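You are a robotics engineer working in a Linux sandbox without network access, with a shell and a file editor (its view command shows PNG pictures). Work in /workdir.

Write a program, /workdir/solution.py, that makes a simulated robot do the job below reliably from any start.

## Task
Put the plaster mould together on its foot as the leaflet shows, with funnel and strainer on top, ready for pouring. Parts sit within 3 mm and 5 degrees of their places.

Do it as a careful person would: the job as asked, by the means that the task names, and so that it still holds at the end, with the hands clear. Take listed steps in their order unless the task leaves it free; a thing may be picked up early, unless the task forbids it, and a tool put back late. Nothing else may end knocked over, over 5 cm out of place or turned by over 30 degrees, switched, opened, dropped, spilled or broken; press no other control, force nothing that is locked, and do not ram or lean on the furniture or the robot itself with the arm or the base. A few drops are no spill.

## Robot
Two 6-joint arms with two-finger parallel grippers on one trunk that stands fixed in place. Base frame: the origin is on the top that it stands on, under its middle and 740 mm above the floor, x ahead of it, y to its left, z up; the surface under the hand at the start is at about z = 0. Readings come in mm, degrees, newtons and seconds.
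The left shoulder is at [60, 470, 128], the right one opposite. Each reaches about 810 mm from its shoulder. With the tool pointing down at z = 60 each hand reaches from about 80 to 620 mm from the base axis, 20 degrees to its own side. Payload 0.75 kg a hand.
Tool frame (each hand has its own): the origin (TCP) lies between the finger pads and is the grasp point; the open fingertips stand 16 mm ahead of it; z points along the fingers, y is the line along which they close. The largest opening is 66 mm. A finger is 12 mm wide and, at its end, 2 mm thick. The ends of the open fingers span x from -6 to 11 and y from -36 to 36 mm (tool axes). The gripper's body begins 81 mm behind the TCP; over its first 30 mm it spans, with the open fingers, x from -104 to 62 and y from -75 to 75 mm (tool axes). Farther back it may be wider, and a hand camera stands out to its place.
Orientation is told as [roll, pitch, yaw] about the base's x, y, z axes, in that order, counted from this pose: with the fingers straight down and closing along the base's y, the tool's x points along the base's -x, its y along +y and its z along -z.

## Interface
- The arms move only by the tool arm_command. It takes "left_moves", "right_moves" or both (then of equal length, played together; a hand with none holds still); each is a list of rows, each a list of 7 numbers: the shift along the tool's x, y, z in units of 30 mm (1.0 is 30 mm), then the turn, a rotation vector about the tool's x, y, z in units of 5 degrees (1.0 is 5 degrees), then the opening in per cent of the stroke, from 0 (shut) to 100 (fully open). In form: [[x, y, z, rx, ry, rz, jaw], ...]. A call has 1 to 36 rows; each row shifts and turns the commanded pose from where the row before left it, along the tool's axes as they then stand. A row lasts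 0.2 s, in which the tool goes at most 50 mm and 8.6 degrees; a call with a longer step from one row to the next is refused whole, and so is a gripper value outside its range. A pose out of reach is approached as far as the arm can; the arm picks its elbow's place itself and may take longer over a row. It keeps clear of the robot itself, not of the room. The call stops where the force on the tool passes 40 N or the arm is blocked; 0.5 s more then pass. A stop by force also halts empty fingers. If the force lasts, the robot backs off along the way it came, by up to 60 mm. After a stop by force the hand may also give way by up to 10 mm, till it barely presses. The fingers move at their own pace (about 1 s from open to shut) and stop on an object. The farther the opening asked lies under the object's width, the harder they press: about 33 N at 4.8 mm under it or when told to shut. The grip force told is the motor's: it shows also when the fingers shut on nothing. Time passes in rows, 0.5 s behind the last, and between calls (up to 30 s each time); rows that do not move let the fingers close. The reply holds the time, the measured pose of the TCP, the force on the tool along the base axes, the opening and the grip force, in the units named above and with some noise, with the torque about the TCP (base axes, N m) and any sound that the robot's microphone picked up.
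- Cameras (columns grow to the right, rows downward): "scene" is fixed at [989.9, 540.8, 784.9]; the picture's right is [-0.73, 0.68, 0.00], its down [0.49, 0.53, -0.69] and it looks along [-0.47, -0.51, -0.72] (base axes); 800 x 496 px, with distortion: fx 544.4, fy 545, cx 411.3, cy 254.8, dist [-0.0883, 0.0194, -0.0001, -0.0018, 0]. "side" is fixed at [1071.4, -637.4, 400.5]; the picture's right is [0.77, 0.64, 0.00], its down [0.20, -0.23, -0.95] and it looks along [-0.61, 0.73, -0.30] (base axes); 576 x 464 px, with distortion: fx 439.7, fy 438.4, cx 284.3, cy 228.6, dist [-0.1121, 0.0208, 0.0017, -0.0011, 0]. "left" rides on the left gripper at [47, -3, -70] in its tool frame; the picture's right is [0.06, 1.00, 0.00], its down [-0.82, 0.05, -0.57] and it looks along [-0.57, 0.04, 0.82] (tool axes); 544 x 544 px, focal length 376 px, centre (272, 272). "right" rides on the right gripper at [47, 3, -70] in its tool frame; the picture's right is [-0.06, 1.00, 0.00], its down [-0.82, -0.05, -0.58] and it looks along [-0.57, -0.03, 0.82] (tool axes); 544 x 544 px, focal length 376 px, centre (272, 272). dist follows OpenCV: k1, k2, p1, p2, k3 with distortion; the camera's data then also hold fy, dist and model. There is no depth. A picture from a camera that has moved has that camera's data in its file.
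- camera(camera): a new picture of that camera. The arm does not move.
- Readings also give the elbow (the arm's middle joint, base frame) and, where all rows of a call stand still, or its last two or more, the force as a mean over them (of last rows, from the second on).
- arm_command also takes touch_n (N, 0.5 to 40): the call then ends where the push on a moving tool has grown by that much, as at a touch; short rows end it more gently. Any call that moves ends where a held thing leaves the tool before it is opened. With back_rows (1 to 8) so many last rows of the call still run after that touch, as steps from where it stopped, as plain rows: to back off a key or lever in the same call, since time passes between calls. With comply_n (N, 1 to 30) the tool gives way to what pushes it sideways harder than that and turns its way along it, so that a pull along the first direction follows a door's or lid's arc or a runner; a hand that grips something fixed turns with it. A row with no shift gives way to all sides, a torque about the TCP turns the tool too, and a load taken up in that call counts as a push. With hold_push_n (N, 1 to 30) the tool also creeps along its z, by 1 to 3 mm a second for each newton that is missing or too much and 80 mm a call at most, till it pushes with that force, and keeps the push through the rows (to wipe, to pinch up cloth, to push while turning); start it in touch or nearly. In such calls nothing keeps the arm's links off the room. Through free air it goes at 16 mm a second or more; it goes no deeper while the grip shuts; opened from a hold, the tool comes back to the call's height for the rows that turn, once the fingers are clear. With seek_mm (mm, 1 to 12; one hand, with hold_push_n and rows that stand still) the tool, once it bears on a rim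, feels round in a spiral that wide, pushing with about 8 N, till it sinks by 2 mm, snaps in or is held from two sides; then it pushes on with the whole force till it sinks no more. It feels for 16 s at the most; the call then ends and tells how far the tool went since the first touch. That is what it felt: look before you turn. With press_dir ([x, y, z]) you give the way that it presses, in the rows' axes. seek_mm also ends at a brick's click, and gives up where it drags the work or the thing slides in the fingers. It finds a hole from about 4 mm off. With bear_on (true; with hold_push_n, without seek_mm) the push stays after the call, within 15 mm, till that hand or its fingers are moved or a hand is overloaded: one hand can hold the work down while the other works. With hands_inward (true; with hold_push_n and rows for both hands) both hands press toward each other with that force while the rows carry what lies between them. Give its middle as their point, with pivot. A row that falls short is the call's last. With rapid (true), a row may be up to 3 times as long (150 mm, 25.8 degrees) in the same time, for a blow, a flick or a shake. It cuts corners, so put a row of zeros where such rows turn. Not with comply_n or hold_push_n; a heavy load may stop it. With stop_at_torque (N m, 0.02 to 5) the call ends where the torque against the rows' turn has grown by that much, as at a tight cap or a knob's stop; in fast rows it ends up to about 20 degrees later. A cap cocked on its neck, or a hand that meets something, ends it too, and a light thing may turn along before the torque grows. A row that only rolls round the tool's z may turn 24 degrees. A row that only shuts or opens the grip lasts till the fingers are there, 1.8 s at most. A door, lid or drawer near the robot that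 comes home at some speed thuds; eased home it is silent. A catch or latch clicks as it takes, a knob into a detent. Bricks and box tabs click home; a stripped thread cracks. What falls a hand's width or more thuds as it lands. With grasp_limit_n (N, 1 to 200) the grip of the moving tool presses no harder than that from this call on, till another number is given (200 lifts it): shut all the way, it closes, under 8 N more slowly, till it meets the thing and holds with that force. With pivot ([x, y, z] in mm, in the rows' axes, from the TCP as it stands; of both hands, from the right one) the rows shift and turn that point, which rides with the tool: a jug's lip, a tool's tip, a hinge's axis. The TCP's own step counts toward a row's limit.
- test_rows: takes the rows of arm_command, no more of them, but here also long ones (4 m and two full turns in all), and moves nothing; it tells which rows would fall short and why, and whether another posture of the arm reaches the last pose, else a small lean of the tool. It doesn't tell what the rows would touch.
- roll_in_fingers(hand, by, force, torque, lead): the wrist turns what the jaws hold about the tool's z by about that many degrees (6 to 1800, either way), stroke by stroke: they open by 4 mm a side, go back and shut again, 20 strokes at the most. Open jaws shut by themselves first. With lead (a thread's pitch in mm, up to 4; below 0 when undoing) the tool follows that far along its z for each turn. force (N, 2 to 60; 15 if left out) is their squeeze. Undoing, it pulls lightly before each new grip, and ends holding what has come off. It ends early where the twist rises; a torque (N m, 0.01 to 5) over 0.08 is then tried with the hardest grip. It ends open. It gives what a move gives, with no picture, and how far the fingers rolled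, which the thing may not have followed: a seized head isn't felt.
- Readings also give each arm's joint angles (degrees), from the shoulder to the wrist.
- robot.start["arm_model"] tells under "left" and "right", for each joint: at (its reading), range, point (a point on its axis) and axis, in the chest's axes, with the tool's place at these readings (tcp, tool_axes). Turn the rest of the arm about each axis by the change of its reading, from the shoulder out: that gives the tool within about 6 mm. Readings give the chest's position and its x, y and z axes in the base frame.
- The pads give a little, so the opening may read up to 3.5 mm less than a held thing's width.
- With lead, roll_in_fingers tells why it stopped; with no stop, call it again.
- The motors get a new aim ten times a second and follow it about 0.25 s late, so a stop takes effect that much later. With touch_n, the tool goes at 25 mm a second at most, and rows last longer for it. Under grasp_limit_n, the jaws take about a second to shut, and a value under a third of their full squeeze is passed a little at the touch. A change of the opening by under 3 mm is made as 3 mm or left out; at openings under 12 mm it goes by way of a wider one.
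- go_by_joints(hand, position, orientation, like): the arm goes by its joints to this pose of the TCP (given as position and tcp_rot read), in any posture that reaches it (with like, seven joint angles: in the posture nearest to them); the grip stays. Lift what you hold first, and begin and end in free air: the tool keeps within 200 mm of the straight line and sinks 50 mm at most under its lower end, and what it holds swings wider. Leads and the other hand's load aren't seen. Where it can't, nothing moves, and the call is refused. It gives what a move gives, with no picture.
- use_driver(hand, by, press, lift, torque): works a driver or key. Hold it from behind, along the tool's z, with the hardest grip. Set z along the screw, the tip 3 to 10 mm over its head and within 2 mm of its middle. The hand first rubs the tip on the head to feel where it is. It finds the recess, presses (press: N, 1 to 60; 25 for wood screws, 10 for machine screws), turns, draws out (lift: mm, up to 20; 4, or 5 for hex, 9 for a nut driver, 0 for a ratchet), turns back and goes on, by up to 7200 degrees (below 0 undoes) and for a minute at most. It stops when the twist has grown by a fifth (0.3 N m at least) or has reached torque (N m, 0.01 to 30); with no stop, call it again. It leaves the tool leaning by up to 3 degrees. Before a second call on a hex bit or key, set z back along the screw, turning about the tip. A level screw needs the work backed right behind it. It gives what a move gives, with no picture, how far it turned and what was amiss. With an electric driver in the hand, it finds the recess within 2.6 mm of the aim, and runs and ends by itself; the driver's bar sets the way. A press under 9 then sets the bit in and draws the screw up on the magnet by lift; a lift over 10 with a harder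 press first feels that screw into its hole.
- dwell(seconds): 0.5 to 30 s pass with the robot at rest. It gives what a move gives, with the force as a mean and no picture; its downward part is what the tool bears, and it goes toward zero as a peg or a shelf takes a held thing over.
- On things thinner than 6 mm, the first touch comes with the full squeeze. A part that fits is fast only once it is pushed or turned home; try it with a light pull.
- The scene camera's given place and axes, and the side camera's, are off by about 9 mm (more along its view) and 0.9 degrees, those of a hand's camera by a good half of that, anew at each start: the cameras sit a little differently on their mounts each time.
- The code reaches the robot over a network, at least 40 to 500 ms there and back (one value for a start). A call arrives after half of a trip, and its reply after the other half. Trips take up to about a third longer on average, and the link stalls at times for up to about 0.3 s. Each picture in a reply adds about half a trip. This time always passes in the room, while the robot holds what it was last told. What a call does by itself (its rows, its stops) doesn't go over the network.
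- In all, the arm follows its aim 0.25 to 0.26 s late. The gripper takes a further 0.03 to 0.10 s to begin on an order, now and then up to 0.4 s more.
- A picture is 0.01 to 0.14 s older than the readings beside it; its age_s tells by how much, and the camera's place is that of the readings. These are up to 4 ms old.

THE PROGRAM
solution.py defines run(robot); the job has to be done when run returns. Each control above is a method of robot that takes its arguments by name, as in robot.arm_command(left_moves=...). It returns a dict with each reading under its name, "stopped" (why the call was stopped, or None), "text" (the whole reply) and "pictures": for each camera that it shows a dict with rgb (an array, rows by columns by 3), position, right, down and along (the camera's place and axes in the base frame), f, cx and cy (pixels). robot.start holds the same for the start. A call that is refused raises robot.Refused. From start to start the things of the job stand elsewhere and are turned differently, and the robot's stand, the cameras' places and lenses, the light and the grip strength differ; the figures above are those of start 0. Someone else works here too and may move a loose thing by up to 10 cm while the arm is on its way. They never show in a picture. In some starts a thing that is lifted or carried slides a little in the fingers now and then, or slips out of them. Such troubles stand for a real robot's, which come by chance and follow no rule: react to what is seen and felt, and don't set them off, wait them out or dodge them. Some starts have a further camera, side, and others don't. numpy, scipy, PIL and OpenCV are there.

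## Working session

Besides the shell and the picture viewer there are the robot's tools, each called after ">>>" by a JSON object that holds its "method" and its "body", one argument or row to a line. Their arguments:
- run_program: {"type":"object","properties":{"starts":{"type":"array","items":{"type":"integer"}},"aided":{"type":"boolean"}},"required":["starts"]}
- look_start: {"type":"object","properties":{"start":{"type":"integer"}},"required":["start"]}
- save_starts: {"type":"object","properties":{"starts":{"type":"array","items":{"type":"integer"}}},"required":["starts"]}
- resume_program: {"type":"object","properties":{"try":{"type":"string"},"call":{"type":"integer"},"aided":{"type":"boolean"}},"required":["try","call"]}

Start 0 reads:
time: 0.0
left_position: [276.0, 221.8, 315.3]
left_tcp_rot: [0.5, 0.4, -0.2]
left_contact_force: [0.1, 1.1, -0.7]
left_ft_torque: [-0.02, 0.0, -0.02]
left_width: 66.1
left_grip_force: 0.1
left_joint angles: [49.0, -3.0, 0.0, 76.7, 0.0, 107.1, 48.8]
left_elbow: [89.1, 437.1, 430.9]
right_position: [335.5, -107.8, 216.8]
right_tcp_rot: [-0.7, 0.5, 0.2]
right_contact_force: [-0.1, -0.4, 0.5]
right_ft_torque: [0.01, -0.03, -0.01]
right_width: 66.1
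right_grip_force: 0.1
right_joint angles: [52.7, 20.2, 0.0, 64.6, 0.0, 96.1, 52.5]
right_elbow: [156.0, -343.0, 389.0]
chest position: [0.2, 0.0, 128.0]
chest axes: [[1.0, -0.0004, 0.0], [0.0004, 1.0, 0.0], [0.0, 0.0, 1.0]]
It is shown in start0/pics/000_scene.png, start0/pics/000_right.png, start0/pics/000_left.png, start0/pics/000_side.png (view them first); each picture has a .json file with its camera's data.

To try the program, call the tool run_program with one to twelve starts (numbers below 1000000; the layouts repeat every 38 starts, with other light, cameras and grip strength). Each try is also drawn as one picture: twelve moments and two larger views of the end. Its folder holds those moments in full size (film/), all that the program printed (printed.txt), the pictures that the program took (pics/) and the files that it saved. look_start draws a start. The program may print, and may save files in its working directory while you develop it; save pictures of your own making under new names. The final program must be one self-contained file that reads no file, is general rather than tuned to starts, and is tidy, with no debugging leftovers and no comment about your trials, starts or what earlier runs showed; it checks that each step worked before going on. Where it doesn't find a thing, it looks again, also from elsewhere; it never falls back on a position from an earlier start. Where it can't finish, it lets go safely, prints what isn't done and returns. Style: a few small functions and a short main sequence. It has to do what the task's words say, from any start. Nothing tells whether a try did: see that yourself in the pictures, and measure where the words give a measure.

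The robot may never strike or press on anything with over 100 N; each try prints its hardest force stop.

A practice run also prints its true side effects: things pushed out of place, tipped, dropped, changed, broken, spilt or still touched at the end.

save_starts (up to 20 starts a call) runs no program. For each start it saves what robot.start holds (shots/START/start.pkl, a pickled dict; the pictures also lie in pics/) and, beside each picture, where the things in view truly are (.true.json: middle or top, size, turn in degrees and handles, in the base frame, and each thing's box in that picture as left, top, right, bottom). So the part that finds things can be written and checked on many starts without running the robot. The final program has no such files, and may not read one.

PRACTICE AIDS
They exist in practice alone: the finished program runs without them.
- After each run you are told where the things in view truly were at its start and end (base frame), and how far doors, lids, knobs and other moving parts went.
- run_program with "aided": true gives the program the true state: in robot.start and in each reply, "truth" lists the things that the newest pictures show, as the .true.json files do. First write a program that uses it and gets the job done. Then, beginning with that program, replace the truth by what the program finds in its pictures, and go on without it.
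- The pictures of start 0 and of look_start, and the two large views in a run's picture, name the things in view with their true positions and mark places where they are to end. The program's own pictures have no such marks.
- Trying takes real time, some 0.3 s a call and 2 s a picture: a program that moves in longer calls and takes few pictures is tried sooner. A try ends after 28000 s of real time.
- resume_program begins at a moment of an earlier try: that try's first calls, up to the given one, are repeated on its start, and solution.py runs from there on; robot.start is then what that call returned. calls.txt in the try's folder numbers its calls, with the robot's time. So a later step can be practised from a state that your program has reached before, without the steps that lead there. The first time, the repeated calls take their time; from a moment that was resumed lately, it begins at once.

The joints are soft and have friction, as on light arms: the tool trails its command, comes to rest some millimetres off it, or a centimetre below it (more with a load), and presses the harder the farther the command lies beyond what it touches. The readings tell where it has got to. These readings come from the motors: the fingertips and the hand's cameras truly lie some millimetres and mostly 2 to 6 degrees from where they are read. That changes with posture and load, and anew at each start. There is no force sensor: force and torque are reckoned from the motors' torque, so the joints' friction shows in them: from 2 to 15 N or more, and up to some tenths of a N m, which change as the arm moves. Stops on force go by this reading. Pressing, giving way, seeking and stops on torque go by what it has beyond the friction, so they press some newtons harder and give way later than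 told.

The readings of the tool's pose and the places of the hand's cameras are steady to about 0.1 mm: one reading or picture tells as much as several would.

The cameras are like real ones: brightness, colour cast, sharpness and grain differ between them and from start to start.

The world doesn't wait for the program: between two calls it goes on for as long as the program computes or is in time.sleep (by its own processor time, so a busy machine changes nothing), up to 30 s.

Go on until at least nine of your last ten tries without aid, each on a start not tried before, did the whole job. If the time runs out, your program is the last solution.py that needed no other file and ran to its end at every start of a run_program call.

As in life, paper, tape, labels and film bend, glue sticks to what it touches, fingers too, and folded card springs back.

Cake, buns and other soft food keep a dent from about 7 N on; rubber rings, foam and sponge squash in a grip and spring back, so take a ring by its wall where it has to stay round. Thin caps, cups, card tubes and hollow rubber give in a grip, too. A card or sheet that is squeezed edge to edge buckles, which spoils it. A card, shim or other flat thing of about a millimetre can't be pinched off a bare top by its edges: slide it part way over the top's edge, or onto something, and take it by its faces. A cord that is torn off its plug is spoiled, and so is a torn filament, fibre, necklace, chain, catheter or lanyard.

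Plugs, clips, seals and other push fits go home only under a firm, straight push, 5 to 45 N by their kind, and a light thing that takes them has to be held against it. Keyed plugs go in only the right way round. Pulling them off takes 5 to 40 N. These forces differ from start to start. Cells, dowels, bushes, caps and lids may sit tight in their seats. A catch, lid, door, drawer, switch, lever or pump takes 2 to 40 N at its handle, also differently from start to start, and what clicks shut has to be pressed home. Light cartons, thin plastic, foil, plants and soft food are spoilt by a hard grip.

```bash
cd /workdir && ls -laR . | head -50 && cat start0/pics/*.json
```

```text
.:
total 16
drwxr-xr-x  4 agent agent 4096 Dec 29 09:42 .
drwxr-xr-x 22 root  root  4096 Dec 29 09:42 ..
drwxr-xr-x  2 agent agent 4096 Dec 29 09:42 pics
drwxr-xr-x  3 agent agent 4096 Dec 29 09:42 start0

./pics:
total 8
drwxr-xr-x 2 agent agent 4096 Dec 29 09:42 .
drwxr-xr-x 4 agent agent 4096 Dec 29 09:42 ..

./start0:
total 12
drwxr-xr-x 3 agent agent 4096 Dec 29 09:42 .
drwxr-xr-x 4 agent agent 4096 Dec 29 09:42 ..
drwxr-xr-x 2 agent agent 4096 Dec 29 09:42 pics

./start0/pics:
total 1780
drwxr-xr-x 2 agent agent   4096 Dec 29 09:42 .
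drwxr-xr-x 3 agent agent   4096 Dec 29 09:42 ..
-rw-r--r-- 1 agent agent    194 Jan  1  1970 000_left.json
-rw-r--r-- 1 agent agent 406290 Jan  1  1970 000_left.png
-rw-r--r-- 1 agent agent    198 Jan  1  1970 000_right.json
-rw-r--r-- 1 agent agent 322747 Jan  1  1970 000_right.png
-rw-r--r-- 1 agent agent    274 Jan  1  1970 000_scene.json
-rw-r--r-- 1 agent agent 682944 Jan  1  1970 000_scene.png
-rw-r--r-- 1 agent agent    274 Jan  1  1970 000_side.json
-rw-r--r-- 1 agent agent 378789 Jan  1  1970 000_side.png
{"position": [229.2, 218.2, 385.8], "right": [-0.0566, 0.9983, 0.0099], "down": [0.8204, 0.0409, 0.5703], "along": [0.569, 0.0405, -0.8214], "f": 376.2, "cx": 272.0, "cy": 272.0, "age_s": 0.045}{"position": [289.9, -103.4, 286.5], "right": [0.0565, 0.9983, -0.0116], "down": [0.8207, -0.0399, 0.5699], "along": [0.5685, -0.0417, -0.8216], "f": 376.2, "cx": 272.0, "cy": 272.0, "age_s": 0.038}{"position": [989.9, 540.8, 784.9], "right": [-0.7291, 0.6844, 0.0], "down": [0.4929, 0.5251, -0.6937], "along": [-0.4748, -0.5058, -0.7203], "f": 544.4, "cx": 411.3, "cy": 254.8, "fy": 545.0, "dist": [-0.0883, 0.0194, -0.0001, -0.0018, 0], "model": "radial", "age_s": 0.09}{"position": [1071.4, -637.4, 400.5], "right": [0.7662, 0.6426, 0.0], "down": [0.1957, -0.2334, -0.9525], "along": [-0.612, 0.7298, -0.3046], "f": 439.7, "cx": 284.3, "cy": 228.6, "fy": 438.4, "dist": [-0.1121, 0.0208, 0.0017, -0.0011, 0], "model": "radial", "age_s": 0.076}
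```

View /workdir/start0/pics/000_scene.png

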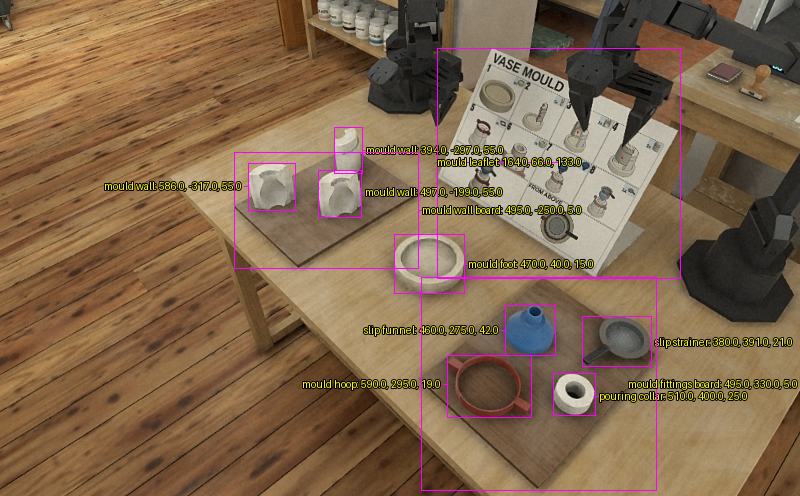

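View /workdir/start0/pics/000_right.png

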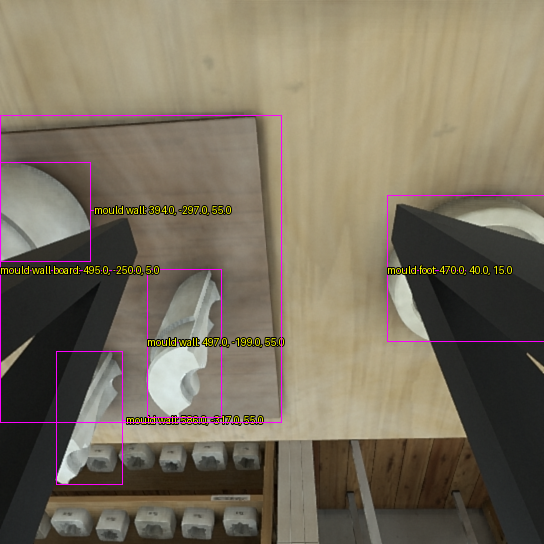

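View /workdir/start0/pics/000_left.png

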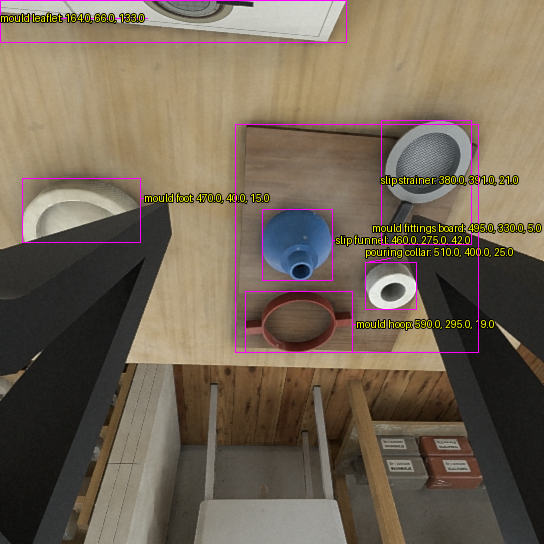

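View /workdir/start0/pics/000_side.png

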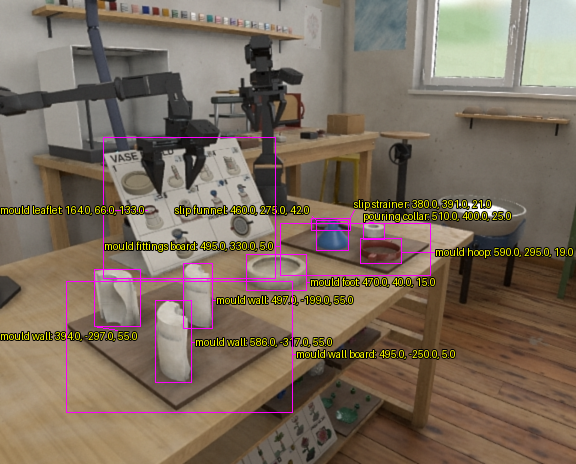

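>>> {"method": "save_starts", "body": {
  "starts": [0,1,2,3,4,5,6,7,8,9,10,11,12,13,14,15,16,17,18,19]
}}

```text
shots/0: start.pkl, pics/000_scene.true.json, pics/000_right.true.json, pics/000_left.true.json, pics/000_side.true.json
shots/1: start.pkl, pics/000_scene.true.json, pics/000_right.true.json, pics/000_left.true.json, pics/000_side.true.json
shots/2: start.pkl, pics/000_scene.true.json, pics/000_right.true.json, pics/000_left.true.json, pics/000_side.true.json
shots/3: start.pkl, pics/000_scene.true.json, pics/000_right.true.json, pics/000_left.true.json, pics/000_side.true.json
shots/4: start.pkl, pics/000_scene.true.json, pics/000_right.true.json, pics/000_left.true.json, pics/000_side.true.json
shots/5: start.pkl, pics/000_scene.true.json, pics/000_right.true.json, pics/000_left.true.json, pics/000_side.true.json
shots/6: start.pkl, pics/000_scene.true.json, pics/000_right.true.json, pics/000_left.true.json, pics/000_side.true.json
shots/7: start.pkl, pics/000_scene.true.json, pics/000_right.true.json, pics/000_left.true.json, pics/000_side.true.json
shots/8: start.pkl, pics/000_scene.true.json, pics/000_right.true.json, pics/000_left.true.json, pics/000_side.true.json
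shots/9: start.pkl, pics/000_scene.true.json, pics/000_right.true.json, pics/000_left.true.json, pics/000_side.true.json
shots/10: start.pkl, pics/000_scene.true.json, pics/000_right.true.json, pics/000_left.true.json, pics/000_side.true.json
shots/11: start.pkl, pics/000_scene.true.json, pics/000_right.true.json, pics/000_left.true.json, pics/000_side.true.json
shots/12: start.pkl, pics/000_scene.true.json, pics/000_right.true.json, pics/000_left.true.json, pics/000_side.true.json
shots/13: start.pkl, pics/000_scene.true.json, pics/000_right.true.json, pics/000_left.true.json, pics/000_side.true.json
shots/14: start.pkl, pics/000_scene.true.json, pics/000_right.true.json, pics/000_left.true.json, pics/000_side.true.json
shots/15: start.pkl, pics/000_scene.true.json, pics/000_right.true.json, pics/000_left.true.json, pics/000_side.true.json
shots/16: start.pkl, pics/000_scene.true.json, pics/000_right.true.json, pics/000_left.true.json, pics/000_side.true.json
shots/17: start.pkl, pics/000_scene.true.json, pics/000_right.true.json, pics/000_left.true.json, pics/000_side.true.json
shots/18: start.pkl, pics/000_scene.true.json, pics/000_right.true.json, pics/000_left.true.json, pics/000_side.true.json
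shots/19: start.pkl, pics/000_scene.true.json, pics/000_right.true.json, pics/000_left.true.json, pics/000_side.true.json
```

```bash
cd /workdir && nproc && free -g && python3 -c "import sys, numpy, scipy, cv2, PIL; print(sys.version, numpy.__version__, scipy.__version__, cv2.__version__, PIL.__version__)"; pip list 2>/dev/null | head -50
```

```text
2
               total        used        free      shared  buff/cache   available
Mem:               3           0           3           0           0           3
Swap:              0           0           0
3.13.15 (main, Aug  5 2026, 12:25:43) [GCC 15.3.0] 2.3.5 1.16.1 4.12.0 12.3.0
```

```bash
cd /workdir && ls -R shots/0 && cat shots/0/pics/000_scene.true.json && echo && python3 -c "
import pickle
s=pickle.load(open('shots/0/start.pkl','rb'))
for k,v in s.items():
    if k=='pictures':
        for c,p in v.items():
            print(c,{kk:(vv.shape if hasattr(vv,'shape') and kk=='rgb' else vv) for kk,vv in p.items()})
    else: print(k,':',v)
"
```

```text
shots/0:
pics
start.pkl

shots/0/pics:
000_left.json
000_left.png
000_left.true.json
000_right.json
000_right.png
000_right.true.json
000_scene.json
000_scene.png
000_scene.true.json
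000_side.json
000_side.png
000_side.true.json
{"time_s": 0.0, "things": [{"name": "mould foot", "centre": [470.0, 40.0, 15.0], "size": [132.0, 132.0, 30.0], "yaw": 90.0, "tilt": 0, "foot_top_z": [0.0, 30.0], "box": [394, 234, 464, 293]}, {"name": "mould wall", "centre": [586.0, -317.0, 55.0], "size": [76.0, 50.0, 90.0], "yaw": -174.0, "tilt": 0, "foot_top_z": [10.0, 100.0], "box": [248, 163, 295, 210]}, {"name": "mould wall", "centre": [497.0, -199.0, 55.0], "size": [76.0, 50.0, 90.0], "yaw": -170.0, "tilt": 0, "foot_top_z": [10.0, 100.0], "box": [318, 170, 361, 217]}, {"name": "mould wall", "centre": [394.0, -297.0, 55.0], "size": [76.0, 50.0, 90.0], "yaw": 50.0, "tilt": 0, "foot_top_z": [10.0, 100.0], "box": [334, 127, 362, 173]}, {"name": "mould hoop", "centre": [590.0, 295.0, 19.0], "size": [146.0, 102.0, 18.0], "yaw": 100.0, "tilt": 0, "foot_top_z": [10.0, 28.0], "box": [447, 355, 531, 417]}, {"name": "pouring collar", "centre": [510.0, 400.0, 25.0], "size": [58.0, 58.0, 30.0], "yaw": 90.0, "tilt": 0, "foot_top_z": [10.0, 41.0], "box": [553, 373, 595, 415]}, {"name": "slip funnel", "centre": [460.0, 275.0, 42.0], "size": [82.0, 82.0, 64.0], "yaw": 180.0, "tilt": 180, "foot_top_z": [10.0, 74.0], "box": [505, 305, 555, 355]}, {"name": "slip strainer", "centre": [380.0, 391.0, 21.0], "size": [138.0, 86.0, 21.0], "yaw": -11.0, "tilt": 0, "foot_top_z": [10.0, 31.0], "box": [582, 316, 651, 366]}, {"name": "mould leaflet", "centre": [164.0, 66.0, 133.0], "size": [420.0, 193.0, 265.0], "yaw": 91.0, "tilt": 0, "foot_top_z": [0.0, 265.0], "box": [437, 48, 680, 278]}, {"name": "mould wall board", "centre": [495.0, -250.0, 5.0], "size": [240.0, 320.0, 10.0], "yaw": 90.0, "tilt": 0, "foot_top_z": [0.0, 10.0], "box": [234, 152, 418, 268]}, {"name": "mould fittings board", "centre":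 [495.0, 330.0, 5.0], "size": [240.0, 320.0, 10.0], "yaw": 90.0, "tilt": 0, "foot_top_z": [0.0, 10.0], "box": [421, 277, 656, 490]}]}
stopped : None
text : time: 0.0
left_position: [276.0, 221.8, 315.3]
left_tcp_rot: [0.5, 0.4, -0.2]
left_contact_force: [0.1, 1.1, -0.7]
left_ft_torque: [-0.02, 0.0, -0.02]
left_width: 66.1
left_grip_force: 0.1
left_joint angles: [49.0, -3.0, 0.0, 76.7, 0.0, 107.1, 48.8]
left_elbow: [89.1, 437.1, 430.9]
right_position: [335.5, -107.8, 216.8]
right_tcp_rot: [-0.7, 0.5, 0.2]
right_contact_force: [-0.1, -0.4, 0.5]
right_ft_torque: [0.01, -0.03, -0.01]
right_width: 66.1
right_grip_force: 0.1
right_joint angles: [52.7, 20.2, 0.0, 64.6, 0.0, 96.1, 52.5]
right_elbow: [156.0, -343.0, 389.0]
chest position: [0.2, 0.0, 128.0]
chest axes: [[1.0, -0.0004, 0.0], [0.0004, 1.0, 0.0], [0.0, 0.0, 1.0]]
time : 0.0
left_position : [276.0, 221.8, 315.3]
left_tcp_rot : [0.5, 0.4, -0.2]
left_contact_force : [0.1, 1.1, -0.7]
left_ft_torque : [-0.02, 0.0, -0.02]
left_width : 66.1
left_grip_force : 0.1
left_joint angles : [49.0, -3.0, 0.0, 76.7, 0.0, 107.1, 48.8]
left_elbow : [89.1, 437.1, 430.9]
right_position : [335.5, -107.8, 216.8]
right_tcp_rot : [-0.7, 0.5, 0.2]
right_contact_force : [-0.1, -0.4, 0.5]
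right_ft_torque : [0.01, -0.03, -0.01]
right_width : 66.1
right_grip_force : 0.1
right_joint angles : [52.7, 20.2, 0.0, 64.6, 0.0, 96.1, 52.5]
right_elbow : [156.0, -343.0, 389.0]
chest position : [0.2, 0.0, 128.0]
chest axes : [[1.0, -0.0004, 0.0], [0.0004, 1.0, 0.0], [0.0, 0.0, 1.0]]
scene {'position': array([989.9, 540.8, 784.9]), 'right': array([-0.7291,  0.6844,  0.    ]), 'down': array([ 0.4929,  0.5251, -0.6937]), 'along': array([-0.4748, -0.5058, -0.7203]), 'f': 544.4, 'cx': 411.3, 'cy': 254.8, 'fy': 545.0, 'dist': array([-0.0883,  0.0194, -0.0001, -0.0018,  0.    ]), 'model': 'radial', 'age_s': 0.09, 'rgb': (496, 800, 3)}
right {'position': array([ 289.9, -103.4,  286.5]), 'right': array([ 0.0565,  0.9983, -0.0116]), 'down': array([ 0.8207, -0.0399,  0.5699]), 'along': array([ 0.5685, -0.0417, -0.8216]), 'f': 376.2, 'cx': 272.0, 'cy': 272.0, 'age_s': 0.038, 'rgb': (544, 544, 3)}
left {'position': array([229.2, 218.2, 385.8]), 'right': array([-0.0566,  0.9983,  0.0099]), 'down': array([0.8204, 0.0409, 0.5703]), 'along': array([ 0.569 ,  0.0405, -0.8214]), 'f': 376.2, 'cx': 272.0, 'cy': 272.0, 'age_s': 0.045, 'rgb': (544, 544, 3)}
side {'position': array([1071.4, -637.4,  400.5]), 'right': array([0.7662, 0.6426, 0.    ]), 'down': array([ 0.1957, -0.2334, -0.9525]), 'along': array([-0.612 ,  0.7298, -0.3046]), 'f': 439.7, 'cx': 284.3, 'cy': 228.6, 'fy': 438.4, 'dist': array([-0.1121,  0.0208,  0.0017, -0.0011,  0.    ]), 'model': 'radial', 'age_s': 0.076, 'rgb': (464, 576, 3)}
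arm_model : {'left': {'at': [48.98, -3.03, 0.0, 76.67, 0.01, 107.08, 48.8], 'range': [[-175.0, 175.0], [-104.0, 70.0], [0.0, 0.0], [2.0, 178.0], [-175.0, 175.0], [-105.0, 126.0], [-175.0, 175.0]], 'point': [[60.0, 470.0, -48.0], [60.0, 470.0, 0.0], [60.0, 470.0, 0.0], [88.6, 437.1, 302.8], [214.6, 292.3, 359.1], [277.5, 219.9, 387.3], [276.7, 220.9, 282.5]], 'axis': [[0.0, 0.0, -1.0], [0.7544, 0.6564, 0.0], [0.0, 0.0, 0.0], [0.7544, 0.6564, 0.0], [-0.6298, 0.7239, -0.2817], [0.7545, 0.6563, -0.0001], [0.0083, -0.0094, 0.9999]], 'slides': [False, False, False, False, False, False, False], 'tcp': [276.0, 221.8, 187.5], 'tool_axes': [[-1.0, 0.0023, 0.0076], [0.0024, 1.0, 0.0094], [-0.0075, 0.0094, -0.9999]]}, 'right': {'at': [52.74, 20.17, 0.0, 64.57, 0.0, 96.08, 52.47], 'range': [[-175.0, 175.0], [-104.0, 70.0], [0.0, 0.0], [2.0, 178.0], [-175.0, 175.0], [-105.0, 126.0], [-175.0, 175.0]], 'point': [[60.0, -470.0, -48.0], [60.0, -470.0, 0.0], [60.0, -470.0, 0.0], [156.5, -343.2, 261.1], [277.1, -184.7, 279.4], [337.3, -105.4, 288.6], [336.4, -106.6, 183.8]], 'axis': [[0.0, 0.0, 1.0], [-0.7959, 0.6054, 0.0], [0.0, 0.0, 0.0], [-0.7959, 0.6054, 0.0], [0.6029, 0.7926, 0.0916], [-0.7959, 0.6054, 0.0001], [-0.0088, -0.0114, -0.9999]], 'slides': [False, False, False, False, False, False, False], 'tcp': [335.7, -107.7, 88.8], 'tool_axes': [[-1.0, -0.0039, 0.0081], [-0.004, 0.9999, -0.0114], [-0.008, -0.0114, -0.9999]]}}
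```

>>> {"method": "save_starts", "body": {
  "starts": [20,21,22,23,24,25,26,27,28,29,30,31,32,33,34,35,36,37]
}}

```text
shots/20: start.pkl, pics/000_scene.true.json, pics/000_right.true.json, pics/000_left.true.json, pics/000_side.true.json
shots/21: start.pkl, pics/000_scene.true.json, pics/000_right.true.json, pics/000_left.true.json, pics/000_side.true.json
shots/22: start.pkl, pics/000_scene.true.json, pics/000_right.true.json, pics/000_left.true.json, pics/000_side.true.json
shots/23: start.pkl, pics/000_scene.true.json, pics/000_right.true.json, pics/000_left.true.json, pics/000_side.true.json
shots/24: start.pkl, pics/000_scene.true.json, pics/000_right.true.json, pics/000_left.true.json, pics/000_side.true.json
shots/25: start.pkl, pics/000_scene.true.json, pics/000_right.true.json, pics/000_left.true.json, pics/000_side.true.json
shots/26: start.pkl, pics/000_scene.true.json, pics/000_right.true.json, pics/000_left.true.json, pics/000_side.true.json
shots/27: start.pkl, pics/000_scene.true.json, pics/000_right.true.json, pics/000_left.true.json, pics/000_side.true.json
shots/28: start.pkl, pics/000_scene.true.json, pics/000_right.true.json, pics/000_left.true.json, pics/000_side.true.json
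shots/29: start.pkl, pics/000_scene.true.json, pics/000_right.true.json, pics/000_left.true.json, pics/000_side.true.json
shots/30: start.pkl, pics/000_scene.true.json, pics/000_right.true.json, pics/000_left.true.json, pics/000_side.true.json
shots/31: start.pkl, pics/000_scene.true.json, pics/000_right.true.json, pics/000_left.true.json, pics/000_side.true.json
shots/32: start.pkl, pics/000_scene.true.json, pics/000_right.true.json, pics/000_left.true.json, pics/000_side.true.json
shots/33: start.pkl, pics/000_scene.true.json, pics/000_right.true.json, pics/000_left.true.json, pics/000_side.true.json
shots/34: start.pkl, pics/000_scene.true.json, pics/000_right.true.json, pics/000_left.true.json, pics/000_side.true.json
shots/35: start.pkl, pics/000_scene.true.json, pics/000_right.true.json, pics/000_left.true.json, pics/000_side.true.json
shots/36: start.pkl, pics/000_scene.true.json, pics/000_right.true.json, pics/000_left.true.json, pics/000_side.true.json
shots/37: start.pkl, pics/000_scene.true.json, pics/000_right.true.json, pics/000_left.true.json, pics/000_side.true.json
```

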